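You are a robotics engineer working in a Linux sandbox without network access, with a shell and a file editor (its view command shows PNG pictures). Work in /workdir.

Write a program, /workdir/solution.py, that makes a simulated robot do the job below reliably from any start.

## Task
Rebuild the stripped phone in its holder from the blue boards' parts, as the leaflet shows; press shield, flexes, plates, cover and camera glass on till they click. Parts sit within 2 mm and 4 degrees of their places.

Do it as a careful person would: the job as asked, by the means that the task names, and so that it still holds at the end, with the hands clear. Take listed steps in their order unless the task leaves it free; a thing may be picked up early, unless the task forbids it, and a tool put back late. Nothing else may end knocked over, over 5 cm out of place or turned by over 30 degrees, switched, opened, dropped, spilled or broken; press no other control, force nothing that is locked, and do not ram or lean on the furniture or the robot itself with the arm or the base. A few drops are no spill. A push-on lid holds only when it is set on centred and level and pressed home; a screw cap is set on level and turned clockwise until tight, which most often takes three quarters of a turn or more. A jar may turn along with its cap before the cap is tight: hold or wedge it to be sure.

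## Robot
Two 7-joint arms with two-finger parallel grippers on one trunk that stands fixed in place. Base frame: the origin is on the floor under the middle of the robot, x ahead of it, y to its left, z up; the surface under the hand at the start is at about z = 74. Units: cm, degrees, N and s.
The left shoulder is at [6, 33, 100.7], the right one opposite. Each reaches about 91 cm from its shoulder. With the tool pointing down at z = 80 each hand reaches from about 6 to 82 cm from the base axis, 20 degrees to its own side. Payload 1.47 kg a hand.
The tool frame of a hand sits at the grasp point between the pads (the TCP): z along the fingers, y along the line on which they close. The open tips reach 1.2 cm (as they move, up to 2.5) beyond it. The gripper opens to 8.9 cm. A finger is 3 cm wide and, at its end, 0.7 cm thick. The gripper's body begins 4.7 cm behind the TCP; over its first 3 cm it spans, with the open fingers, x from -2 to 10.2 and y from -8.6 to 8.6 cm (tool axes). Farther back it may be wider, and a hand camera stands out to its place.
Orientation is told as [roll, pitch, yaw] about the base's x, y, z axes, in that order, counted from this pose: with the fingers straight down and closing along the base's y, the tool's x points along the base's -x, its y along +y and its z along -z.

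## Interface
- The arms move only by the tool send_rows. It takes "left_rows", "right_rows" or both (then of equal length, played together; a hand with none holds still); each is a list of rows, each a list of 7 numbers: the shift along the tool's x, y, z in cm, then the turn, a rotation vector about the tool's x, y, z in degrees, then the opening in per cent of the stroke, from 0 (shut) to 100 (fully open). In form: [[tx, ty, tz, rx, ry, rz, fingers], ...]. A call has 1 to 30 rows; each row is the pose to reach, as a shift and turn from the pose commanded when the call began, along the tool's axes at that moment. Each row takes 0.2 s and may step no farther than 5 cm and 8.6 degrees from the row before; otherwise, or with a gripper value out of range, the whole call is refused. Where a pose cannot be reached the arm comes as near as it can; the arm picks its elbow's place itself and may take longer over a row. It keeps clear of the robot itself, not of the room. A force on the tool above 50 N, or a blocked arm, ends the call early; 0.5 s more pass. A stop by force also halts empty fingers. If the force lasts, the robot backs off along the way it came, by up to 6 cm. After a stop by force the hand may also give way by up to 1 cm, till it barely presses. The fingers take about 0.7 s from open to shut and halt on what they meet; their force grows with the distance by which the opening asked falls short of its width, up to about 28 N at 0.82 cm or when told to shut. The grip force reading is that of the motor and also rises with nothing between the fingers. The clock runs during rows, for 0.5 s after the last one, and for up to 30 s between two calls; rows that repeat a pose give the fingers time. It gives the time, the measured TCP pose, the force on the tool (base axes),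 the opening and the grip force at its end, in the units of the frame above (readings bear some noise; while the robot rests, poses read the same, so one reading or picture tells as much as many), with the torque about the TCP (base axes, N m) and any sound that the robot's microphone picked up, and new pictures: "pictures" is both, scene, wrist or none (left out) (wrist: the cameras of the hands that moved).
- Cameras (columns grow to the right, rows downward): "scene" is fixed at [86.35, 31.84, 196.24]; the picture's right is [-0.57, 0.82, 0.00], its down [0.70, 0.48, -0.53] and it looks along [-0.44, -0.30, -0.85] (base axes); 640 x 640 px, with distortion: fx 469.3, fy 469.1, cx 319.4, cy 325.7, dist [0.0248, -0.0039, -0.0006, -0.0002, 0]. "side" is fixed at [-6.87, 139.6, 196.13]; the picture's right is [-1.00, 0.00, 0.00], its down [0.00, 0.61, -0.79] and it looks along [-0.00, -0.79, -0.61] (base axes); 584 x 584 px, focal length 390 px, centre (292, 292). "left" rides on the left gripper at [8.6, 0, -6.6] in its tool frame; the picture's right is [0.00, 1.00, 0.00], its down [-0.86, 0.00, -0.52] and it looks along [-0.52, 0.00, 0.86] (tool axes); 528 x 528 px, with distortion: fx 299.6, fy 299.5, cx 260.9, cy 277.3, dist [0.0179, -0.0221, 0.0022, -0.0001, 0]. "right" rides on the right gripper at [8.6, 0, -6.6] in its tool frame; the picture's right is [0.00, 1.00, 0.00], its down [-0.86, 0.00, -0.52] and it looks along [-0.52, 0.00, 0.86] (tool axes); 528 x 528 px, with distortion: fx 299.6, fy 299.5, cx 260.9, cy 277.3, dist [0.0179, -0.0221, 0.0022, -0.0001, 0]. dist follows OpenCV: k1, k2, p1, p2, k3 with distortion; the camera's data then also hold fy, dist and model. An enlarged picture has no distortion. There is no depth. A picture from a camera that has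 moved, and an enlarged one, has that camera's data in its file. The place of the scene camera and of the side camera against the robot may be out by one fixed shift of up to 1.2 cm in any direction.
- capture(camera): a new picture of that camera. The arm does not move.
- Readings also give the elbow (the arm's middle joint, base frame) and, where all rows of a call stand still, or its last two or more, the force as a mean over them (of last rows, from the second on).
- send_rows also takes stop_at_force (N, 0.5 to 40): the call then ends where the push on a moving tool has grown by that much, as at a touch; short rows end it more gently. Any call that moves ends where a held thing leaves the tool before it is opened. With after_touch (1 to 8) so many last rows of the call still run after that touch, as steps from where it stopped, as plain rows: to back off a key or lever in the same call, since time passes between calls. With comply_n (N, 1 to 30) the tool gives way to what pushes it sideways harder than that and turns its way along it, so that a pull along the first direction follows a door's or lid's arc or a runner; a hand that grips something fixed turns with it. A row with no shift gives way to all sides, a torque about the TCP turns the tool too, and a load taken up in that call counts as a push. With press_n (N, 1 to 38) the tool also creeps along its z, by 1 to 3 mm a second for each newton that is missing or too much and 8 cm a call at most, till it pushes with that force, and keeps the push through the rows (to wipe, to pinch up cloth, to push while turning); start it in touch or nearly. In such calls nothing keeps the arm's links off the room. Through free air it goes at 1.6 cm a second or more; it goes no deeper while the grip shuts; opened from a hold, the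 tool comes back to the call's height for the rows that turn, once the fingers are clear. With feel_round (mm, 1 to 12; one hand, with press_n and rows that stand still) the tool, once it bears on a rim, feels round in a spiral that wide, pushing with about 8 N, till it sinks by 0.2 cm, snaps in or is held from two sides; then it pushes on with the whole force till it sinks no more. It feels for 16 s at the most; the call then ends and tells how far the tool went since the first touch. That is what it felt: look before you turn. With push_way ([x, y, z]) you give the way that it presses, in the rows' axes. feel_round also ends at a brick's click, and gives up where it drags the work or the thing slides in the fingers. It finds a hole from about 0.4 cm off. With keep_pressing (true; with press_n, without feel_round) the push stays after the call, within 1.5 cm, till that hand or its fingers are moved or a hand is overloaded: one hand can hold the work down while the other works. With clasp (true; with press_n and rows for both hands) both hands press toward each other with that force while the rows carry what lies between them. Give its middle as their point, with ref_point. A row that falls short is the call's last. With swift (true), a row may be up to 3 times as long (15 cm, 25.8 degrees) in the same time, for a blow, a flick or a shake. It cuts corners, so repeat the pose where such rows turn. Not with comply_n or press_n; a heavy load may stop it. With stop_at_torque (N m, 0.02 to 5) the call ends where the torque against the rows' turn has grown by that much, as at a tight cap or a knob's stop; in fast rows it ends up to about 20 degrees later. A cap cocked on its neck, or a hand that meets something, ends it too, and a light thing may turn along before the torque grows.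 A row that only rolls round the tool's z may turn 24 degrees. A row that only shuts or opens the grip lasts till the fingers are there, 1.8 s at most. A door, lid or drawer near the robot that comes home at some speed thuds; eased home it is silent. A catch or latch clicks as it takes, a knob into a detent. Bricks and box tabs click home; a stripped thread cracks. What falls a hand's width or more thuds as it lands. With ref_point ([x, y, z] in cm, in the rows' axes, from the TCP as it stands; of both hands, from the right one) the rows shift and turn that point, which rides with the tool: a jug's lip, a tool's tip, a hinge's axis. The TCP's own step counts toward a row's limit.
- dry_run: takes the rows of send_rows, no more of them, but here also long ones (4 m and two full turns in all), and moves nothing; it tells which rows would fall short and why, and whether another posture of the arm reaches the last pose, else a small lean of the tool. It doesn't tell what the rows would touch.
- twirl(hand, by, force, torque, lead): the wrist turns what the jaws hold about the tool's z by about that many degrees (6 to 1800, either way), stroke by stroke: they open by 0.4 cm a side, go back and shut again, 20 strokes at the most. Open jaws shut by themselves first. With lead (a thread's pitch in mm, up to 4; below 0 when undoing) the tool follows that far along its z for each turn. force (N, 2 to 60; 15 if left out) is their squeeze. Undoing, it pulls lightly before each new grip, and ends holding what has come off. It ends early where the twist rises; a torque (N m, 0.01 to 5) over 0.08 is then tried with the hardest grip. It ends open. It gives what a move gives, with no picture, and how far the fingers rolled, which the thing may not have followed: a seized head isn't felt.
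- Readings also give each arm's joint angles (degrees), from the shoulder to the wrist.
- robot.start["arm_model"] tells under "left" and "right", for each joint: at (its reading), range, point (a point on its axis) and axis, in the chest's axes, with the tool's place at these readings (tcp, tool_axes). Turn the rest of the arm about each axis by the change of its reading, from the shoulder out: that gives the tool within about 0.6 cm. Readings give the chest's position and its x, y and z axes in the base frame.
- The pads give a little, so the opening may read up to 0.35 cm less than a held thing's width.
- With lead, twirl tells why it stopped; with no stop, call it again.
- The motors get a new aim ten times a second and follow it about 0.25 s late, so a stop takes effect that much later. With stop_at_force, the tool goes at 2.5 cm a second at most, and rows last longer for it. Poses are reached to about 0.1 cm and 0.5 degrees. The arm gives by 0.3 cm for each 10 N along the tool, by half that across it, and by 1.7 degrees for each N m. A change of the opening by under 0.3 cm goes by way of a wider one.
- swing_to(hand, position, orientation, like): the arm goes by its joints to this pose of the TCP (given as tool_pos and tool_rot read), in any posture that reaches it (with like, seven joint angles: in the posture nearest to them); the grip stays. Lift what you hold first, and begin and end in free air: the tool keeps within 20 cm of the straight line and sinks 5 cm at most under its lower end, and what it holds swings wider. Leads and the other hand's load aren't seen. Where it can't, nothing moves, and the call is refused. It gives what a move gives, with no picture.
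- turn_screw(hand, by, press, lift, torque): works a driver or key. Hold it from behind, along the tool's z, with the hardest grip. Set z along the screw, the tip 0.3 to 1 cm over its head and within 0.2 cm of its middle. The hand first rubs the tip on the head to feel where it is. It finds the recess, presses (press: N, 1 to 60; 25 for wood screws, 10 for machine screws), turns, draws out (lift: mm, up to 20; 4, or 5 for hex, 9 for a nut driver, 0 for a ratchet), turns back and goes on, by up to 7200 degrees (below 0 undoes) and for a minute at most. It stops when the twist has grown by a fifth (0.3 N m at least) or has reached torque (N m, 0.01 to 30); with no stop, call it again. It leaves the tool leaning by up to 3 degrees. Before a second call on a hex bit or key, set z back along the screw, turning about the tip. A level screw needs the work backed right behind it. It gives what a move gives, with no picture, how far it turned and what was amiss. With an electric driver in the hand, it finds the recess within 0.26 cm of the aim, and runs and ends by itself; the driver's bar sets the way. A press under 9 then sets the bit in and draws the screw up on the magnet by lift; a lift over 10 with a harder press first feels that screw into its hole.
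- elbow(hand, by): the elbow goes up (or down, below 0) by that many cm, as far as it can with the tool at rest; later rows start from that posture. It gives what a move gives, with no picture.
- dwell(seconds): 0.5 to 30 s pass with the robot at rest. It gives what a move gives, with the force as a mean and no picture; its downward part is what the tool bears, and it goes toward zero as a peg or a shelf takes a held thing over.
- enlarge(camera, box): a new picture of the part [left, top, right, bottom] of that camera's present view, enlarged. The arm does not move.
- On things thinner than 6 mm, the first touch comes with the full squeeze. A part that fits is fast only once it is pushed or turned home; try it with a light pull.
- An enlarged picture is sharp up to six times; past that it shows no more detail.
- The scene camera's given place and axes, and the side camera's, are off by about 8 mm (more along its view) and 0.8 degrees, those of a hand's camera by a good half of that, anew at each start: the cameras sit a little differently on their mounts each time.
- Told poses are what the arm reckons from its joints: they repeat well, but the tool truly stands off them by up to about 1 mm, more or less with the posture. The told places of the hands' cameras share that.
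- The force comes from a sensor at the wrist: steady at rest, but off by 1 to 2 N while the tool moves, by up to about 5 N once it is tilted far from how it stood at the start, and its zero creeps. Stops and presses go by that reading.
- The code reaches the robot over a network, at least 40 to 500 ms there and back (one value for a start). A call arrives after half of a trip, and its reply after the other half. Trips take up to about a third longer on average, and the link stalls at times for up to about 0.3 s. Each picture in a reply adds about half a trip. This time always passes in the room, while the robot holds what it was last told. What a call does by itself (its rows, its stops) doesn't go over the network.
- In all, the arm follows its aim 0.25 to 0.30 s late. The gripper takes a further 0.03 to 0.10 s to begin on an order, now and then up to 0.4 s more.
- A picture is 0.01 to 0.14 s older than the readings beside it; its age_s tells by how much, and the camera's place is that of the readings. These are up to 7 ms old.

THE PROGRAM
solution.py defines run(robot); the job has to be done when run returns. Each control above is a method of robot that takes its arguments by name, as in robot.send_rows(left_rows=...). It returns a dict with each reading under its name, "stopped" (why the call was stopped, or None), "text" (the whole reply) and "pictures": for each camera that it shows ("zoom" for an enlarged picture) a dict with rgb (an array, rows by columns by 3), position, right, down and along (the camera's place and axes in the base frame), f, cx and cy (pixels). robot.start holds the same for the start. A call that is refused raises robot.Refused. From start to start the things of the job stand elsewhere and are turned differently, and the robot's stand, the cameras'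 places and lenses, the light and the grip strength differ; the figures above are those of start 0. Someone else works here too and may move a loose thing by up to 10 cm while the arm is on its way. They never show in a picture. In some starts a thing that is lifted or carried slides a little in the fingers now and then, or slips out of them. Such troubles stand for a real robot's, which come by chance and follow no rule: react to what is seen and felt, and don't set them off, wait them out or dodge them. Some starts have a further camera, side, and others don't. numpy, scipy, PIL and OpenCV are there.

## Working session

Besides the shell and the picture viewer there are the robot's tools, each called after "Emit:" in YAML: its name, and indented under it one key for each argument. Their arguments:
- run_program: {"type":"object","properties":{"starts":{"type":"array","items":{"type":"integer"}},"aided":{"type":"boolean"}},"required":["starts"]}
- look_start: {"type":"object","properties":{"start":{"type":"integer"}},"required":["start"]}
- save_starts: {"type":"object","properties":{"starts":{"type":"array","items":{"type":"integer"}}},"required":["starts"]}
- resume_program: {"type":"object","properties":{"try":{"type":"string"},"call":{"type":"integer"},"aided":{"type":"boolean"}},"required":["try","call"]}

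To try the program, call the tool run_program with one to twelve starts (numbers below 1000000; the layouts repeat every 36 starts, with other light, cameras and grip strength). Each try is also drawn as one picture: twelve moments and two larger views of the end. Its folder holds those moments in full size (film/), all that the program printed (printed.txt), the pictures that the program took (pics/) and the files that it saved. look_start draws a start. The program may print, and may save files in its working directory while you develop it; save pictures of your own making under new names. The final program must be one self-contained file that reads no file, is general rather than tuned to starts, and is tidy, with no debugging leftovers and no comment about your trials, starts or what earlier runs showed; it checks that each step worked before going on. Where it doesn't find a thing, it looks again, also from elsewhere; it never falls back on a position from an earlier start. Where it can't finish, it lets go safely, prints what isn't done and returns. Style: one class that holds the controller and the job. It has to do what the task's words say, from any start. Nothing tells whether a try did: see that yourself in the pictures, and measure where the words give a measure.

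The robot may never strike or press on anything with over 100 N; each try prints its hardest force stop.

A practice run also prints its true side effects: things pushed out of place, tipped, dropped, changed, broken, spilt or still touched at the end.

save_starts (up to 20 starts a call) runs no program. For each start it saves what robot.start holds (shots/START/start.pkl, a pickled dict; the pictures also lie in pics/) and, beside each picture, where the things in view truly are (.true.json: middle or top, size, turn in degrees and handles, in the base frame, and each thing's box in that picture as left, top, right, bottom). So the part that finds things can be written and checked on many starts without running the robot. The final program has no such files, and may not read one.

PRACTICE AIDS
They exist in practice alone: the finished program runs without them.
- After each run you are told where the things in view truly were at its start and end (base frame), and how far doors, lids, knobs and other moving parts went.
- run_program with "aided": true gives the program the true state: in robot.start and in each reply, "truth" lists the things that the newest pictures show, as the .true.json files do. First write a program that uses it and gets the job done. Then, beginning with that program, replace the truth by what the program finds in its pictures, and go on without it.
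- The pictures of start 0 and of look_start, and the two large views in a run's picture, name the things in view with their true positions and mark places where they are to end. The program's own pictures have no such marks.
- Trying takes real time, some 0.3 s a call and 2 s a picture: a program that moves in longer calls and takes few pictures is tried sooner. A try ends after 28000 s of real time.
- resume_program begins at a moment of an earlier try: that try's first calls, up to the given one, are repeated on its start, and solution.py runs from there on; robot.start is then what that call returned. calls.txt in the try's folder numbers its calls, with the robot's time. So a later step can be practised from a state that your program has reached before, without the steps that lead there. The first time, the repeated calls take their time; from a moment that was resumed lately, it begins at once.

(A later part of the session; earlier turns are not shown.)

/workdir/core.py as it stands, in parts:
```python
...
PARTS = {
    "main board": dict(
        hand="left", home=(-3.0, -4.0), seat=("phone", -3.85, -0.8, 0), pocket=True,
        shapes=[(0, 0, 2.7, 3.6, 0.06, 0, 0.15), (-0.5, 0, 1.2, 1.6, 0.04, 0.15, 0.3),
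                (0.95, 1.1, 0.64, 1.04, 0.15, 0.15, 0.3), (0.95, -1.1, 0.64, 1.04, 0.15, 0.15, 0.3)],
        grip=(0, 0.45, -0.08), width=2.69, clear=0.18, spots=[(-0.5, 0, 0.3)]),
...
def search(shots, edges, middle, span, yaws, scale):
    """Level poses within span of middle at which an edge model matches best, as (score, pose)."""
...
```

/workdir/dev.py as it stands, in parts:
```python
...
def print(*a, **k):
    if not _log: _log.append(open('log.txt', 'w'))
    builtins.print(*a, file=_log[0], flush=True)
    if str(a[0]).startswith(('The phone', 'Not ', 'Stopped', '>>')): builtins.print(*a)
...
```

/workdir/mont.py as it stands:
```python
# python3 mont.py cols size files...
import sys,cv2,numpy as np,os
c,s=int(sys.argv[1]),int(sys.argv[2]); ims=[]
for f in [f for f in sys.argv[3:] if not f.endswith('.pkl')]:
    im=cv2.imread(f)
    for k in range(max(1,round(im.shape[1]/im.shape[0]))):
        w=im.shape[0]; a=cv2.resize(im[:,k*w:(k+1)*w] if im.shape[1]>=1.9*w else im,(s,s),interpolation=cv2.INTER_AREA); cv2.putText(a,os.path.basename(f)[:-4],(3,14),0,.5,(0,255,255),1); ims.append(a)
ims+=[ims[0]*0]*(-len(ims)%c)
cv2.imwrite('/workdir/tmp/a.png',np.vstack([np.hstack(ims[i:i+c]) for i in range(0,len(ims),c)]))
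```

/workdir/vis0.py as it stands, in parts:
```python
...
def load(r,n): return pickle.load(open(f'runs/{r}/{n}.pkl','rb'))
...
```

```bash
cd /workdir; grep -h "^#190 " runs/023_start25/log.txt | cut -c130-700; cat > tmp/e9.py <<'E'
import re,glob,sys,os
import numpy as np
for d in sorted(glob.glob('/workdir/runs/'+sys.argv[1]),key=lambda s:int(s.split('start')[1])):
    out=d.split('start')[1].rjust(3)
    L=open(d+('/log.txt' if os.path.exists(d+'/log.txt') else '/printed.txt')).read().split('\n')
    for h in 'lr':
        R=[]
        for l in L:
            m=re.match(r'#(\d+) t\S+ '+h+r' tip \[([^]]*)\].*E \[([^]]*)\] J \[([^]]*)\]',l)
            if m: R.append([float(x) for x in (m[1]+' '+m[2]+' '+m[3]+' '+m[4]).split()])
        R=np.array(R); low=R[(R[:,3]<79)]
        out+=f' | {h} J1 {low[:,7].min():4.0f}..{low[:,7].max():4.0f} J2 {low[:,8].min():3.0f}..{low[:,8].max():3.0f} J3 {low[:,9].min():4.0f}..{low[:,9].max():3.0f} J5 {low[:,11].min():4.0f}..{low[:,11].max():3.0f} Ey {abs(R[:,5]).min():2.0f}..{abs(R[:,5]).max():2.0f} Ez>{R[:,6].min():3.0f}'
    print(out)
E
python3 tmp/e9.py '02[13]_*'; python3 - <<'E'
import pickle
s=pickle.load(open('/workdir/shots/0/start.pkl','rb'))
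m=s['arm_model']['right']; print(type(m)); print(str(m)[:1500])
E
```

```text
-19 -100  146   -5  -10  -24] stopped in row 6 (right hand): the arm was blocked (forearm on something ou the right forearm leant on something, up to 28 N
  1 | l J1  -17..  62 J2  19.. 53 J3  -56.. 18 J5 -154.. 10 Ey 12..38 Ez>114 | r J1   22..  52 J2  13.. 66 J3  -26.. 11 J5  -97..-41 Ey 12..37 Ez>108
  2 | l J1  -41..  55 J2  17.. 57 J3  -60.. 38 J5 -161.. 12 Ey 13..41 Ez>113 | r J1  -22..  64 J2  24.. 87 J3  -58.. 27 J5 -154.. -2 Ey 10..37 Ez> 98
  4 | l J1  -24..  57 J2  21.. 61 J3  -52.. 27 J5 -158.. 16 Ey 12..38 Ez>111 | r J1  -45..  73 J2  30.. 77 J3  -56.. 46 J5  -24.. 64 Ey  6..46 Ez>104
  5 | l J1  -14..  58 J2  11.. 54 J3  -57.. 19 J5 -152.. -6 Ey 13..37 Ez>116 | r J1   -3..  43 J2   3.. 65 J3  -26.. 24 J5 -156..-54 Ey 14..37 Ez>108
  6 | l J1  -28..  59 J2  26.. 50 J3  -62.. 28 J5 -153..-12 Ey 15..41 Ez>117 | r J1  -43..  84 J2  22.. 77 J3  -62.. 60 J5 -157.. 61 Ey  5..43 Ez>104
  7 | l J1    7..  64 J2  33.. 54 J3  -60.. -2 J5  -37.. 23 Ey 11..36 Ez>115 | r J1  -42..  72 J2  21.. 72 J3  -61.. 44 J5 -161..  6 Ey  8..42 Ez>106
  8 | l J1   -8..  49 J2  17.. 58 J3  -45.. 15 J5 -147..  1 Ey 14..37 Ez>112 | r J1   12..  51 J2  18.. 69 J3  -32..  9 J5 -124..-22 Ey 13..37 Ez>107
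  9 | l J1  -44..  13 J2  11.. 46 J3    4.. 41 J5 -165..-103 Ey 28..39 Ez>118 | r J1   -2..  46 J2  17.. 90 J3  -23.. 75 J5 -123..-34 Ey 16..37 Ez> 99
 10 | l J1  -28..  64 J2  26.. 62 J3  -65.. 32 J5 -154.. 25 Ey 11..40 Ez>111 | r J1   15..  51 J2  18.. 69 J3  -33..  8 J5 -119..-24 Ey 13..37 Ez>106
 11 | l J1  -12..  59 J2  25.. 66 J3  -58.. 20 J5 -151.. 14 Ey 11..37 Ez>109 | r J1  -35..  65 J2  17.. 76 J3  -43.. 40 J5 -157..110 Ey  9..41 Ez>103
 12 | l J1  -30..  65 J2  23.. 54 J3  -61.. 32 J5  -39.. 77 Ey 11..40 Ez>115 | r J1  -10..  74 J2  21.. 69 J3  -68.. 22 J5 -144..-16 Ey  9..37 Ez>107
 13 | l J1   -8..  57 J2  11.. 55 J3  -62.. 15 J5 -141..-17 Ey 14..37 Ez>115 | r J1  -17..  77 J2  18.. 68 J3  -69.. 25 J5 -157..-22 Ey  9..37 Ez>108
 21 | l J1  -17..  67 J2  20.. 60 J3  -58.. 25 J5 -156.. 22 Ey  9..37 Ez>112 | r J1    3..  61 J2  14.. 58 J3  -40.. 12 J5 -134..-21 Ey 11..37 Ez>113
 22 | l J1  -29..  64 J2  22.. 53 J3  -40.. 34 J5 -155.. 82 Ey 11..40 Ez>115 | r J1   13..  56 J2  14.. 67 J3  -28.. 15 J5 -127..-30 Ey 12..37 Ez>108
 23 | l J1  -16..  58 J2  23.. 62 J3  -45.. 19 J5 -150.. 18 Ey 11..37 Ez>111 | r J1    8..  47 J2  13.. 69 J3  -30.. 17 J5 -123..-29 Ey 14..37 Ez>107
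 24 | l J1    5..  62 J2  21.. 63 J3  -60.. 10 J5 -140..  1 Ey 12..37 Ez>110 | r J1    0..  51 J2  17.. 63 J3  -32.. 14 J5 -129..-20 Ey 13..37 Ez>110
 25 | l J1  -19..  50 J2   6.. 48 J3  -39.. 27 J5 -150..-20 Ey 16..36 Ez>117 | r J1  -22.. 176 J2 -91.. 81 J3 -137.. 17 J5  -70..134 Ey  4..42 Ez>100
 26 | l J1  -16..  62 J2  13.. 52 J3  -44.. 17 J5 -155..  7 Ey 12..37 Ez>115 | r J1    6..  64 J2  23.. 70 J3  -65.. 10 J5 -142..-12 Ey 10..37 Ez>107
 27 | l J1   11..  61 J2  15.. 60 J3  -63.. 14 J5 -120..-28 Ey 12..37 Ez>113 | r J1  -16.. 175 J2 -92.. 65 J3 -142.. 18 J5 -154.. 73 Ey  7..43 Ez>100
 28 | l J1    1..  59 J2  27.. 64 J3  -63..  6 J5 -140.. 11 Ey 11..37 Ez>109 | r J1    8..  48 J2  12.. 69 J3  -32.. 15 J5 -129..-27 Ey 14..37 Ez>107
 29 | l J1    3..  49 J2  17.. 57 J3  -44..  8 J5 -140..  1 Ey 14..37 Ez>113 | r J1   20..  51 J2  22.. 69 J3  -30..  5 J5 -121..-20 Ey 13..37 Ez>107
 30 | l J1   -7..  54 J2  20.. 57 J3  -54..  9 J5 -149.. 13 Ey 13..37 Ez>113 | r J1   23..  53 J2  17.. 88 J3  -29.. 11 J5 -101..-13 Ey 12..37 Ez> 97
 31 | l J1  -33..  65 J2  18.. 53 J3  -57.. 30 J5 -157.. 28 Ey 11..39 Ez>115 | r J1   -4..  56 J2   8.. 66 J3  -38.. 25 J5 -136..-31 Ey 11..37 Ez>108
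 34 | l J1    7..  58 J2  16.. 55 J3  -56.. 13 J5 -131..-13 Ey 13..37 Ez>114 | r J1  -22..  73 J2  16.. 62 J3  -44.. 26 J5 -155..107 Ey  8..38 Ez>111
<class 'dict'>
{'at': [79.59, -33.66, -46.6, 122.71, -24.0, 82.57, -138.47], 'range': [[-175.0, 175.0], [-116.0, 118.0], [-175.0, 175.0], [-3.0, 181.0], [-175.0, 175.0], [-95.0, 178.0], [-175.0, 175.0]], 'point': [[6.0, -33.0, 0.0], [6.0, -33.0, 0.0], [3.06, -48.97, 24.39], [7.36, -46.71, 26.39], [35.56, -25.95, 28.98], [35.56, -25.95, 28.98], [41.25, -20.91, 19.28]], 'axis': [[0.0, 0.0, 1.0], [-0.9835, 0.1808, 0.0], [-0.1002, -0.5452, 0.8323], [-0.5665, 0.719, 0.4027], [0.7424, 0.6573, -0.1293], [-0.663, 0.7487, -0.0006], [0.0004, -0.0005, -1.0]], 'slides': [False, False, False, False, False, False, False], 'tcp': [41.26, -20.92, 4.3], 'tool_axes': [[-1.0, 0.0002, -0.0004], [0.0002, 1.0, -0.0005], [0.0004, -0.0005, -1.0]]}
```

```bash
cd /workdir; cat > tmp/e10.py <<'E'
import re,glob,sys,os
for d in sorted(glob.glob('/workdir/runs/'+sys.argv[1]),key=lambda s:int(s.split('start')[1])):
    L=open(d+('/log.txt' if os.path.exists(d+'/log.txt') else '/printed.txt')).read().split('\n'); prev=None; n=0
    for l in L:
        m=re.match(r'#(\d+) t\S+ r tip \[([^]]*)\] yaw (\S+).*E \[([^]]*)\] J \[([^]]*)\]',l)
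        if m:
            t=[round(float(x)) for x in m[2].split()]; e=[int(x) for x in m[4].split()]; s=f"#{m[1]} {t} {float(m[3]):.0f} E{e} J[{' '.join(m[5].split())}]"
            if e[1]<=-41 and prev and prev[0]>-41 and n<4: print(d.split('start')[1],prev[1],'->',s); n+=1
            prev=(e[1],s)
E
python3 tmp/e10.py '02[13]_*' | cut -c1-200; python3 - <<'E'
import pickle,glob
print(sorted(round(pickle.load(open(f'/workdir/shots/{i}/start.pkl','rb'))['right_elbow'][1]) for i in range(36)))
print([round(pickle.load(open(f'/workdir/shots/{i}/start.pkl','rb'))['right_elbow'][1]) for i in (3,4,6,25,27)])
E
python3 mont.py 3 600 shots/25/pics/000_scene.png shots/4/pics/000_scene.png shots/6/pics/000_scene.png
```

```text
4 #107 [52, -30, 90] -90 E[5, -37, 130] J[30 -15 -30 150 -32 14 28] -> #182 [65, -29, 77] -72 E[25, -44, 121] J[-41 40 46 133 14 -26 -46]
4 #199 [77, -1, 77] -90 E[22, -9, 107] J[65 71 -51 79 58 13 2] -> #200 [66, -33, 77] -72 E[24, -46, 120] J[-45 41 44 131 5 -22 -42]
4 #255 [52, -30, 90] -90 E[5, -37, 130] J[30 -15 -30 150 -32 14 28] -> #277 [71, -29, 77] -72 E[27, -42, 119] J[-30 43 35 121 6 -19 -36]
6 #74 [52, -30, 90] -90 E[5, -37, 130] J[29 -15 -28 150 -29 14 26] -> #149 [58, -24, 78] -72 E[24, -43, 122] J[-43 38 60 144 32 -35 -55]
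7 #168 [59, -26, 77] -80 E[21, -40, 125] J[-38 26 41 128 -159 14 141] -> #170 [58, -26, 76] -80 E[21, -42, 124] J[-42 29 44 129 -159 16 137]
11 #178 [77, -6, 77] -90 E[32, -19, 104] J[22 74 30 39 106 -44 -113] -> #179 [57, -33, 77] -85 E[22, -41, 124] J[-35 28 35 151 8 -40 -23]
25 #111 [52, -30, 90] -90 E[5, -37, 130] J[31 -15 -31 150 -31 13 28] -> #190 [59, -26, 89] -66 E[13, -42, 128] J[103 -19 -100 146 -5 -10 -24]
25 #270 [52, -30, 90] -90 E[5, -37, 130] J[30 -15 -29 150 -31 13 28] -> #293 [65, -25, 83] -66 E[22, -42, 124] J[138 -31 -130 134 9 -16 -40]
27 #571 [52, -30, 90] -90 E[5, -37, 130] J[30 -15 -30 150 -30 14 27] -> #594 [61, -33, 77] -86 E[24, -41, 123] J[146 -34 -142 141 17 -35 -32]
[-49, -49, -49, -48, -48, -48, -47, -47, -46, -46, -45, -44, -44, -43, -43, -42, -42, -41, -41, -41, -41, -41, -41, -41, -41, -41, -41, -40, -40, -40, -39, -39, -39, -39, -39, -37]
[-41, -47, -40, -41, -49]
```

View /workdir/tmp/a.png

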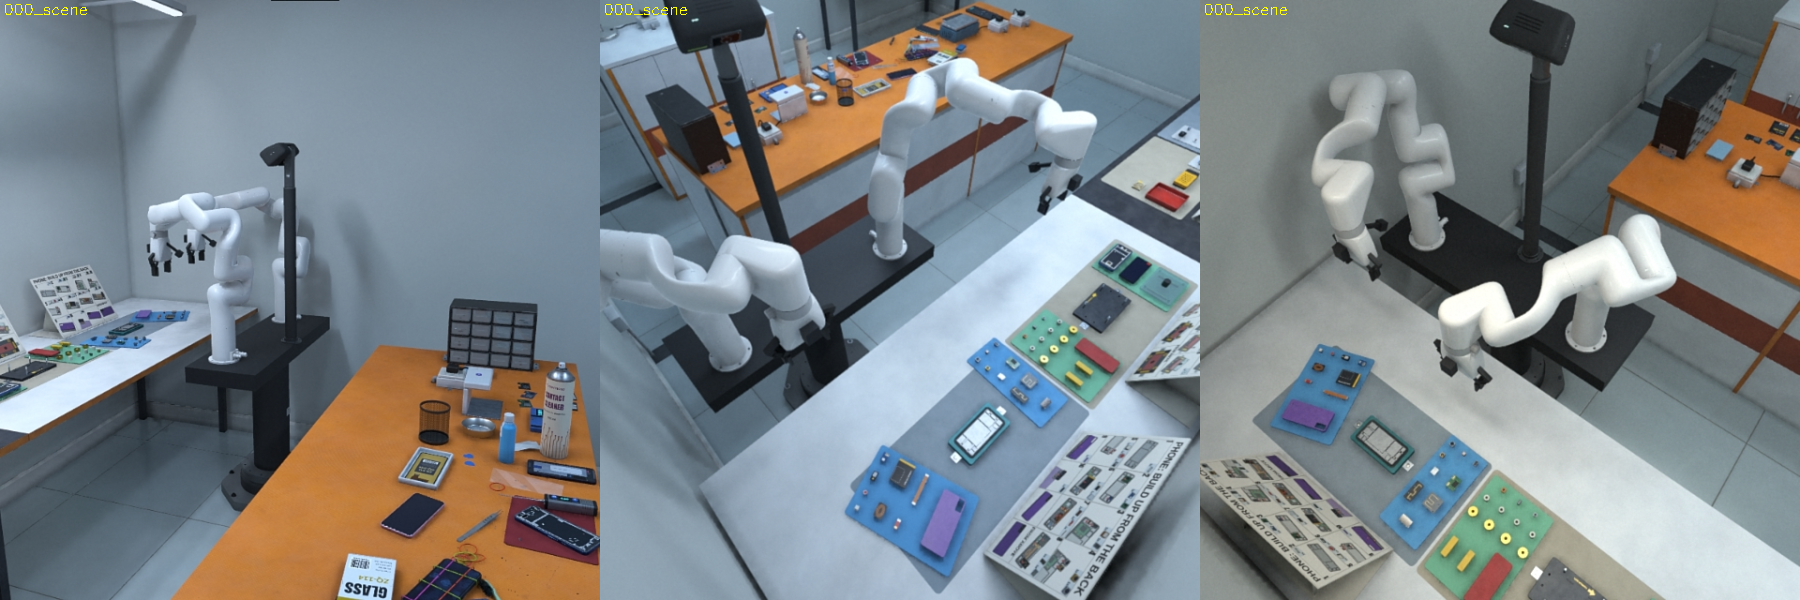

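```bash
cd /workdir
cat > tmp/e11.py <<'E'
import re,glob,sys,os,pickle
import numpy as np
np.set_printoptions(suppress=True,precision=3,linewidth=200)
sys.path.insert(0,'/workdir'); from core import PARTS
rows=[]
for d in sorted(glob.glob('/workdir/runs/'+sys.argv[1]),key=lambda s:int(s.split('start')[1])):
    L=open(d+('/log.txt' if os.path.exists(d+'/log.txt') else '/printed.txt')).read().split('\n'); seen=set(); s=''
    for i,l in enumerate(L):
        if l.startswith('RESULT') and '[' in l:
            name=l[7:l.index('[')-1]; p=PARTS[name]
            if name in seen or not p.get('pocket'): continue
            r=[float(x) for x in l[l.index('[')+1:-1].split()]
            j=i-1
            while L[j].startswith('  fit'): j-=1
            dz=float(re.search(r'd=\[([^]]*)\]',L[j+1])[1].split()[2])
            h=next((x for x in L[i+1:i+8] if x.startswith(('HEIGHT','SLIDE'))),'')
            if h.startswith('HEIGHT') and 'None' not in h:
                seen.add(name); H=float(h.split()[-1]); rows.append((int(d.split('start')[1]),list(PARTS).index(name),p['hand']=='left',dz,H)); s+=f' {name[:2]+name[-2:]} {H*100:3.0f}/{dz*100:+3.0f}'
    if len(sys.argv)>2: print(d.split('start')[1].rjust(2),s)
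R=np.array(rows,float)
for k in range(10):
    m=R[:,1]==k; x,y=R[m,3],R[m,4]+R[m,3]; ok=abs(R[m,4]-np.median(R[m,4]))<0.11
    print(list(PARTS)[k].ljust(15),'H %.3f sd %.3f | novis %.3f sd %.3f | half sd %.3f'%(R[m,4][ok].mean(),R[m,4][ok].std(),y[ok].mean(),y[ok].std(),(y-x/2)[ok].std()),'slope %.2f'%np.polyfit(x[ok],y[ok],1)[0], 'out',np.round(R[m,4][~ok],2))
E
python3 tmp/e11.py '02[13]_*'; python3 tmp/e11.py '023_start2[379]' v | head -3
```

```text
main board      H 0.025 sd 0.032 | novis 0.018 sd 0.024 | half sd 0.023 slope 0.28 out []
dock board      H 0.005 sd 0.024 | novis 0.012 sd 0.031 | half sd 0.023 slope 0.71 out []
front camera    H 0.034 sd 0.030 | novis 0.025 sd 0.038 | half sd 0.025 slope 0.63 out []
ear speaker     H 0.058 sd 0.040 | novis 0.041 sd 0.044 | half sd 0.034 slope 0.58 out []
wide camera     H 0.056 sd 0.030 | novis 0.029 sd 0.033 | half sd 0.027 slope 0.57 out []
main camera     H 0.052 sd 0.037 | novis 0.037 sd 0.034 | half sd 0.028 slope 0.46 out [0.16 0.18 0.21]
coin motor      H 0.039 sd 0.036 | novis 0.028 sd 0.024 | half sd 0.026 slope 0.16 out [0.2]
headphone jack  H 0.013 sd 0.031 | novis 0.012 sd 0.029 | half sd 0.025 slope 0.43 out [0.12]
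speaker box     H -0.000 sd 0.030 | novis 0.013 sd 0.028 | half sd 0.026 slope 0.42 out [0.2]
battery         H -0.010 sd 0.021 | novis 0.011 sd 0.016 | half sd 0.016 slope 0.23 out [0.1]
23  mard   5/ -6 dord  -1/ +1 frra  10/-12 eaer  13/-11 wira   9/ -8 mara  21/-11 coor   4/ -1 heck   6/ -6 spox  -1/ -0 bary   1/ +1
27  mard   1/ +1 dord   2/ -8 frra   3/ +1 eaer   2/ +3 wira   6/ -3 mara   2/ +1 coor  20/-19 heck  12/-14 spox  20/-19 bary  10/-12
29  mard   7/ -0 dord  -4/ +3 frra   6/ -1 eaer  16/ -4 wira  11/ -2 mara   9/ -3 coor   1/ -0 heck  -0/ +1 spox  -7/ +4 bary  -6/ +4
```

```bash
cd /workdir && ls && wc -l core.py dev.py && sed -n 1,330p core.py
```

```text
an1.py
arm.py
base_explore.py
cal0.py
cal1.py
cal2.py
core.py
core_v1.py
core_v2.py
core_v3.py
dev.py
drops.py
ed.py
ev.py
ex_top.py
fit0.py
m0.py
m1.py
m2.py
m_drop.py
mk.py
mont.py
off.py
pics
runs
shots
sm.py
solution.py
start0
tmp
vis0.py
  837 core.py
   69 dev.py
  906 total
"""Rebuilds a stripped phone in its holder from the parts on the two blue boards.

Each hand leans 45 degrees outward and grips with the low corner of its pads, which
puts its camera right above the part. Parts, phone and fingers are measured by fitting
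their outlines to enlarged pictures; heights are taken by touch.

Poses are 4 x 4 matrices in cm. A thing's own axes: u along the phone toward its dock,
v across it toward the cameras' side, w up.
"""
from types import SimpleNamespace as Record

import cv2
import numpy as np
from scipy.ndimage import gaussian_filter1d, maximum_filter, maximum_filter1d
from scipy.spatial.transform import Rotation

SIDE = {"left": 1, "right": -1}
STROKE = 8.88
LEAN = 45
POSTURE = (15, 10, 0, 120, -30, 25, 40)
TABLE = 74.0
BOARD_THICKNESS = 0.5
PEDESTAL = 0.8
FLOOR_HEIGHT = 1.65

# The parts, by the leaflet's steps.
# home: place on the board. seat: what the part rests on, and where.
# shapes: each (u, v, length, breadth, corner radius, bottom, top); the first is the body.
# rings: half axes of printed ellipses, for a part whose body looks like its seat.
# grip: (u, v, w) of the pads' corner. width: what lies between the pads.
# twist: how far it may turn between the pads, where that is more than its length suggests.
# clear: least height of that corner above the seat. spots: where the part is pressed.
# ends: where a fingertip slides it, if not at its spots.
PARTS = {
    "main board": dict(
        hand="left", home=(-3.0, -4.0), seat=("phone", -3.85, -0.8, 0), pocket=True,
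        shapes=[(0, 0, 2.7, 3.6, 0.06, 0, 0.15), (-0.5, 0, 1.2, 1.6, 0.04, 0.15, 0.3),
                (0.95, 1.1, 0.64, 1.04, 0.15, 0.15, 0.3), (0.95, -1.1, 0.64, 1.04, 0.15, 0.15, 0.3)],
        grip=(0, 0.45, -0.08), width=2.69, clear=0.18, spots=[(-0.5, 0, 0.3)]),
    "dock board": dict(
        hand="right", home=(-6.6, -11.5), seat=("phone", 5.25, 0, 0), pocket=True,
        shapes=[(0, 0, 2.3, 1.6, 0.06, 0, 0.14), (-0.76, 0.3, 0.64, 1.04, 0.15, 0.14, 0.28),
                (0.77, 0, 0.74, 0.86, 0.15, 0.14, 0.45)],
        grip=(0, 0, -0.07), width=2.28, clear=0.25, spots=[(0.77, 0, 0.45)]),
    "front camera": dict(
        hand="left", home=(0.0, -11.5), seat=("phone", -5.95, -2.05, 0), pocket=True,
        shapes=[(0, 0, 0.9, 0.9, 0.06, 0, 0.5), (0, 0, 0.7, 0.7, 0, 0.5, 0.5)],
        grip=(0, 0, 0.22), width=0.9, clear=0.25, spots=[(0, 0, 0.5)]),
    "ear speaker": dict(
        hand="left", home=(-4.2, -11.5), seat=("phone", -5.95, -0.2, 0), pocket=True,
        shapes=[(0, 0, 0.9, 1.5, 0.06, 0, 0.45), (0, 0, 0.7, 1.3, 0, 0.45, 0.45)],
        grip=(0, 0.3, 0.2), width=0.9, clear=0.25, spots=[(0, 0, 0.45)]),
    "wide camera": dict(
        hand="left", home=(4.2, -7.6), seat=("phone", -4.25, 1.95, 0), pocket=True,
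        shapes=[(0, 0, 1.1, 1.1, 0.06, 0, 0.6), (0, 0, 0.8, 0.8, 0.4, 0.6, 0.75)],
        grip=(0, 0, 0.24), width=1.1, clear=0.18, spots=[(0, 0, 0.75)]),
    "main camera": dict(
        hand="left", home=(4.2, -11.5), seat=("phone", -5.75, 1.95, 0), pocket=True,
        shapes=[(0, 0, 1.3, 1.3, 0.06, 0, 0.6), (0, 0, 1.0, 1.0, 0.5, 0.6, 0.75)],
        grip=(0, -0.48, 0.33), width=1.3, twist=5, clear=0.66, spots=[(0, 0, 0.75)]),
    "coin motor": dict(
        hand="right", home=(3.2, -11.5), seat=("phone", 4.61, 2.05, 0), pocket=True,
        shapes=[(0, 0, 1.0, 1.0, 0.5, 0, 0.4), (0, 0, 0.71, 0.71, 0.355, 0.4, 0.4)],
        grip=(0, 0, 0.06), width=1.0, clear=0.18, spots=[(0, 0, 0.4)]),
    "headphone jack": dict(
        hand="right", home=(7.2, -11.5), seat=("phone", 5.87, 1.95, 0), pocket=True,
        shapes=[(0, 0, 1.1, 0.9, 0.06, 0, 0.5), (0.395, 0, 0.19, 0.8, 0, 0.5, 0.5)],
        grip=(0, 0, 0.26), width=1.1, clear=0.43, spots=[(0, 0, 0.5)]),
    "speaker box": dict(
        hand="right", home=(-1.2, -11.5), seat=("phone", 5.25, -2.0, 0), pocket=True,
        shapes=[(0, 0, 2.3, 1.3, 0.06, 0, 0.5), (0, 0, 2.1, 1.1, 0, 0.5, 0.5),
                (-0.36, 0, 1.22, 0.87, 0.33, 0.5, 0.5), (0.735, 0, 0.38, 0.38, 0.19, 0.5, 0.5)],
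        grip=(0, 0, 0.22), width=2.28, clear=0.25, spots=[(0, 0, 0.5)]),
    "battery": dict(
        hand="right", home=(-5.2, -5.4), seat=("phone", 0.8, -0.35, 0), pocket=True,
        shapes=[(0, 0, 6.0, 4.6, 0.1, 0, 0.45), (-2.72, 0, 0.54, 4.56, 0, 0.45, 0.45),
                (0.85, -0.93, 3.56, 2.4, 0.2, 0.45, 0.45), (0.85, -0.93, 3.44, 2.28, 0.16, 0.45, 0.45)],
        grip=(0, -0.2, 0.15), width=6.0, clear=0.18, spots=[(0, 0, 0.45)], ends=[(-2, 0, 0.45), (2, 0, 0.45)]),
    "chip shield": dict(
        hand="left", home=(3.0, -3.2), seat=("main board", -0.5, 0, 0.3),
        shapes=[(0, 0, 1.46, 1.86, 0.1, -0.15, 0.12)],
        grip=(0, 0.17, -0.08), width=1.47, clear=0.18, spots=[(0, 0, 0.12)], clicks=True),
    "charging coil": dict(
        hand="right", home=(5.0, -6.1), seat=("battery", 0.85, -0.93, 0.45),
        shapes=[(0, 0, 3.4, 2.3, 0.3, 0, 0.1)], rings=[(1.505, 1.015), (0.73, 0.332)],
        grip=(0, 0, -0.12), width=3.39, clear=0.06, spots=[(0, 0, 0.1)]),
    "battery flex": dict(
        hand="right", home=(5.6, -1.1), seat=("main board", 1.82, -1.1, 0.45),
        shapes=[(0, 0, 2.2, 0.85, 0.1, 0, 0.1), (0.8, 0, 0.42, 0.62, 0.1, 0.1, 0.1),
                (-0.87, 0, 0.45, 0.85, 0.05, 0.1, 0.1)],
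        grip=(0, 0, -0.12), width=2.2, clear=0.05, spots=[(-0.87, 0, 0.1)], clicks=True),
    "long flex": dict(
        hand="right", home=(-4.0, 0.3), seat=("phone", 0.8, 0.3, 0.45),
        shapes=[(0, 0, 7.85, 0.85, 0.1, 0, 0.1), (-3.69, 0, 0.46, 0.85, 0.05, 0.1, 0.1),
                (3.69, 0, 0.46, 0.85, 0.05, 0.1, 0.1)],
        grip=(0, 0, -0.15), width=7.84, clear=0.05, spots=[(-3.7, 0, 0.1), (3.7, 0, 0.1)], clicks=True),
    "dock plate": dict(
        hand="left", home=(3.6, 4.0), seat=("phone", 5.3, 0, 0.62),
        shapes=[(0, 0, 2.4, 5.3, 0.25, 0, 0.16), (0.7, 1.14, 0.32, 0.32, 0.16, 0.16, 0.16),
                (0.7, -1.07, 0.32, 0.32, 0.16, 0.16, 0.16), (-0.36, 2.03, 0.98, 0.165, 0, 0.16, 0.16),
                (-0.36, -2.03, 0.98, 0.165, 0, 0.16, 0.16)],
        grip=(0, 0, -0.08), width=2.4, clear=0.0, spots=[(0.3, 0, 0.16)], clicks=True),
    "board plate": dict(
        hand="left", home=(-2.2, 3.0), seat=("phone", -4.45, -0.65, 0.62),
        shapes=[(0, 0, 4.1, 3.9, 0.25, 0, 0.16), (-1.5, 1.62, 0.32, 0.32, 0.16, 0.16, 0.16),
                (-1.5, -0.53, 0.32, 0.32, 0.16, 0.16, 0.16), (0.38, 1.4, 2.38, 0.11, 0, 0.16, 0.16),
                (0.38, -1.41, 2.38, 0.11, 0, 0.16, 0.16)],
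        grip=(0, 0, -0.08), width=4.08, clear=0.0, spots=[(-1.0, 0.4, 0.16)], clicks=True),
    "back cover": dict(
        hand="right", home=(0.0, 8.5), seat=("phone", 0, 0, 0),
        shapes=[(0, 0, 13.6, 6.0, 0.6, 0, 0.93), (-4.98, 1.92, 2.96, 1.47, 0.2, 0.93, 0.93)],
        grip=(-6.63, 1.92, 0.5), width=0.32, clear=0.78, spots=[(0, 0, 0.93)],
        ends=[(-4.5, -0.5, 0.93), (4.5, 0, 0.93)], clicks=True),
    "camera glass": dict(
        hand="left", home=(0.0, 10.55), seat=("back cover", -5.0, 1.95, 0.8),
        shapes=[(0, 0, 3.25, 1.73, 0.28, 0.13, 0.34), (-0.73, 0, 1.1, 1.1, 0.55, 0.34, 0.34),
                (0.72, 0, 0.92, 0.92, 0.46, 0.34, 0.34)],
        grip=(0, 0, 0.08), width=3.3, clear=0.16, spots=[(0, 0, 0.34)], clicks=True),
}
BOARDS = {"left": (0, 0, 12.8, 27.8, 0.6, 0, 0), "right": (0, 0, 18.8, 27.8, 0.6, 0, 0)}
HOLDER = (0, 0, 16.5, 8.3, 0.6, -0.28, -0.28)
BEZEL = (0, 0, 14.47, 6.88, 1.0, -0.28, 0)
RIM = (0, 0, 13.11, 5.49, 0.6, 0, 0.22)
RIB_HEIGHT = 0.15
POCKET_PLAY = 0.06
BEVEL = 0.025
DRAG = 0.007  # how far opening fingers draw a part back, for each cm of its width


def frame(x=0.0, y=0.0, z=0.0, rx=0.0, ry=0.0, rz=0.0):
    """The pose with this shift and this rotation vector, in degrees."""
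    pose = np.eye(4)
    pose[:3, :3] = Rotation.from_rotvec([rx, ry, rz], degrees=True).as_matrix()
    pose[:3, 3] = x, y, z
    return pose


def between(start, end):
    """The shift and rotation vector that lead from start to end, in start's axes."""
    step = np.linalg.inv(start) @ end
    return np.r_[step[:3, 3], Rotation.from_matrix(step[:3, :3]).as_rotvec(degrees=True)]


def apply(pose, points):
    return np.asarray(points, float) @ pose[:3, :3].T + pose[:3, 3]


def yaw_of(pose):
    return np.degrees(np.arctan2(pose[1, 0], pose[0, 0]))


def level(pose, height=None):
    """The same place and heading without tilt, at another height if one is given."""
    return frame(*pose[:2, 3], pose[2, 3] if height is None else height, rz=yaw_of(pose))


def finger_length(gap):
    """How far the tips reach beyond the TCP; the fingers swing on an arc."""
    return np.sqrt(30.25 - (gap / 2 - 0.894) ** 2) - 2.99


def corner(gap, lean=LEAN):
    """The level frame midway between the pads' low corners, in the tool's frame."""
    c, s = np.cos(np.radians(lean)), np.sin(np.radians(lean))
    return np.array([[0, c, s, -1.5], [1, 0, 0, 0], [0, s, -c, finger_length(gap)], [0, 0, 0, 1]])


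def tool_for(place, gap, lean=LEAN):
    return place @ np.linalg.inv(corner(gap, lean))


def outline(shapes, inward=False, walls=False, sign=0, spacing=0.15):
    """Edge points as rows: place, normal, tangent, depth of the wall below, sign of contrast."""
    rows = []
    for u, v, length, breadth, radius, bottom, top in shapes:
        half = np.array([length, breadth]) / 2 - radius
        marks = []
        for angle in np.arange(4) * np.pi / 2:
            normal = np.round([np.cos(angle), np.sin(angle)])
            along = np.array([-normal[1], normal[0]])
            run = abs(along) @ half - 0.04
            if run > 0:
                for t in np.linspace(-run, run, max(int(2 * run / spacing), 8)):
                    marks.append((normal * (half + radius) + t * along, normal))
            if radius > 0.155:
                for turn in angle + np.radians([9, 27, 45, 63, 81]):
                    ray = np.array([np.cos(turn), np.sin(turn)])
                    marks.append(((normal + along) * half + radius * ray, ray))
        for point, normal in marks:
            normal = -normal if inward else normal
            rows.append([u + point[0], v + point[1], top, *normal, 0, -normal[1], normal[0], 0,
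                         (top - bottom) * walls, sign])
    return np.array(rows)


def ring_outline(rings, height):
    rows = []
    for a, b in rings:
        for turn in np.linspace(0, 2 * np.pi, 60, endpoint=False):
            c, s = np.cos(turn), np.sin(turn)
            x, y = np.array([b * c, a * s]) / np.hypot(b * c, a * s)
            rows.append([a * c, b * s, height, x, y, 0, -y, x, 0, 0, 0])
    return np.array(rows)


def finger_outline(gap):
    """The fingers' edges that the hand camera sees against the table, in the tool's frame."""
    length, rows = finger_length(gap), []
    c, s = np.cos(np.radians(38.5)), np.sin(np.radians(38.5))
    for side in (-1, 1):
        face, inward = side * (gap / 2 + 0.013), (0, -side, 0)
        rows += [(x, face, length - 0.089, *inward, 1, 0, 0) for x in np.linspace(-1.1, 1.1, 16)]
        rows += [(-1.49, face, length - z, *inward, 0, 0, 1) for z in np.linspace(0.5, 3.0, 16)]
        rows += [(1.142 + 0.4 * c, face + side * y, length - 0.348 + 0.4 * s, c, 0, s, 0, 1, 0)
                 for y in np.linspace(0.2, 0.45, 8)]
        rows += [(1.542, face + side * 0.667, length - z, 0, side, 0, 0, 0, 1) for z in np.linspace(0.5, 1.3, 6)]
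    return np.c_[rows, np.zeros(len(rows)), np.ones(len(rows))]


def moved(pose, edges):
    out = edges.copy()
    out[:, 0:3] = apply(pose, edges[:, 0:3])
    out[:, 3:6] = edges[:, 3:6] @ pose[:3, :3].T
    out[:, 6:9] = edges[:, 6:9] @ pose[:3, :3].T
    return out


def block(pose, shape, margin=0.0):
    """A shape as a box that hides what lies behind it: its middle's pose and half sizes."""
    u, v, length, breadth, _, bottom, top = shape
    return pose @ frame(u, v, (bottom + top) / 2), np.array([length / 2 + margin, breadth / 2 + margin, (top - bottom) / 2])


def hidden(points, eye, blocks):
    """Which points cannot be seen from the eye."""
    out = np.zeros(points.shape[:-1], bool)
    for pose, half in blocks:
        inverse = np.linalg.inv(pose)
        start = apply(inverse, points)
        way = apply(inverse, eye) - start + 1e-9
        a, b = (-half - start) / way, (half - start) / way
        out |= np.minimum(a, b).max(-1).clip(0) < np.maximum(a, b).min(-1).clip(None, 1)
    return out


def project(shot, points):
    local = apply(np.linalg.inv(shot.camera), points)
    x, y = (local[..., :2] / local[..., 2:].clip(0.1)).clip(-1.5, 1.5).T
    k1, k2, p1, p2, k3 = shot.dist
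    r = x * x + y * y
    gain = 1 + r * (k1 + r * (k2 + r * k3))
    warped = np.array([x * gain + 2 * p1 * x * y + p2 * (r + 2 * x * x), y * gain + p1 * (r + 2 * y * y) + 2 * p2 * x * y])
    return warped.T * shot.focal + shot.centre


def in_view(shot, pixels, margin=4):
    return ((pixels > margin) & (pixels < np.array(shot.image.shape[1::-1]) - 1 - margin)).all(-1)


def sample(image, pixels):
    pixels = pixels.astype(np.float32)
    return cv2.remap(image, pixels[..., 0], pixels[..., 1], cv2.INTER_LINEAR, borderMode=cv2.BORDER_REPLICATE)


def sight(shot, edges, pose, blocks):
    """Where a model's visible edges fall in a picture, and how they move with its pose."""
    eye = shot.camera[:3, 3]
    points, normals = edges[:, 0:3].copy(), edges[:, 3:6]
    facing = ((apply(np.linalg.inv(pose), eye) - points) * normals).sum(1) > 0
    points[:, 2] -= facing * edges[:, 9]
    seen = in_view(shot, project(shot, apply(pose, points)))
    seen &= ~hidden(apply(pose, points + 0.04 * normals + [0, 0, 0.01]), eye, [*shot.blocks, *blocks])
    points, edges = points[seen], edges[seen]
    pixels = project(shot, apply(pose, points))
    along = project(shot, apply(pose, points + 0.01 * edges[:, 6:9])) - pixels
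    along /= np.linalg.norm(along, axis=1, keepdims=True)
    across = along[:, ::-1] * [-1, 1]
    across *= np.sign(((project(shot, apply(pose, points + 0.01 * edges[:, 3:6])) - pixels) * across).sum(1))[:, None]
    slopes = np.stack([((project(shot, apply(pose @ frame(*step), points)) - pixels) * across).sum(1) / 1e-3
                       for step in 1e-3 * np.eye(6)], 1)
    return Record(shot=shot, pixels=pixels, along=along, across=across, slopes=slopes, sign=edges[:, 10], index=np.flatnonzero(seen))


def contrast(view, reach):
    """Edge strength at every half pixel along each edge point's normal, reach pixels to either side."""
    offsets = np.arange(-2 * reach - 8, 2 * reach + 9) / 2
    line = view.pixels[:, None] + offsets[:, None] * view.across[:, None]
    profile = sum(sample(view.shot.image, line + k * view.along[:, None]) for k in (-3, -1.5, 0, 1.5, 3)) / 5
    slope = 2 * gaussian_filter1d(profile, 2, axis=1, order=1)[:, 8:-8]
    signed = (view.sign[:, None] * slope.sum(2) / 1.7).clip(0)
    return np.where(view.sign[:, None] == 0, np.linalg.norm(slope, axis=2), signed)


def fit(shots, edges, guess, reach, spread, blocks=()):
    """Fits an edge model's pose to pictures; returns it with the share of edges that were found.

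    reach: how far to search in up to three of the six freedoms. spread: how far each may be off.
    """
    pose, reach, spread = guess, np.array(reach, float), np.array(spread, float)
    axes, free = np.flatnonzero(reach), np.flatnonzero(spread)

    def views():
        return [view for view in (sight(shot, edges, pose, blocks) for shot in shots) if len(view.pixels) > 5]

    for _ in range(2 if len(axes) else 0):
        seen = views()
        if not seen:
            return guess, 0.0
        slopes = np.vstack([view.slopes[:, axes] for view in seen])
        travel = abs(slopes).max(0) * reach[axes]
        counts = np.ceil(travel / 0.8).clip(1, 12).astype(int)
        steps = reach[axes] / counts
        grid = np.stack(np.meshgrid(*[np.arange(-n, n + 1) * s for n, s in zip(counts, steps)])).reshape(len(axes), -1)
        span = int(travel.sum()) + 2
        strength = np.vstack([contrast(view, span) for view in seen])
        strength = maximum_filter1d(strength / (strength + 0.03), 2 * int((travel / counts).max()) + 1, axis=1)
        cells = np.rint(2 * (slopes @ grid + span)).astype(int)
        change = np.zeros(6)
        change[axes] = grid[:, np.take_along_axis(strength, cells, 1).sum(0).argmax()]
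        pose = pose @ frame(*change)
        reach[axes] = np.minimum(3 * steps, reach[axes])

    offsets = np.arange(-24, 25) / 2
    for band in (3, 2.5, 2, 2):
        seen = views()
        if not seen:
            return guess, 0.0
        slopes = np.vstack([view.slopes for view in seen])
        grain = np.clip(BEVEL * abs(slopes[:, :2]).max(), 1, 3)
        slopes, span = slopes[:, free], band * grain
```

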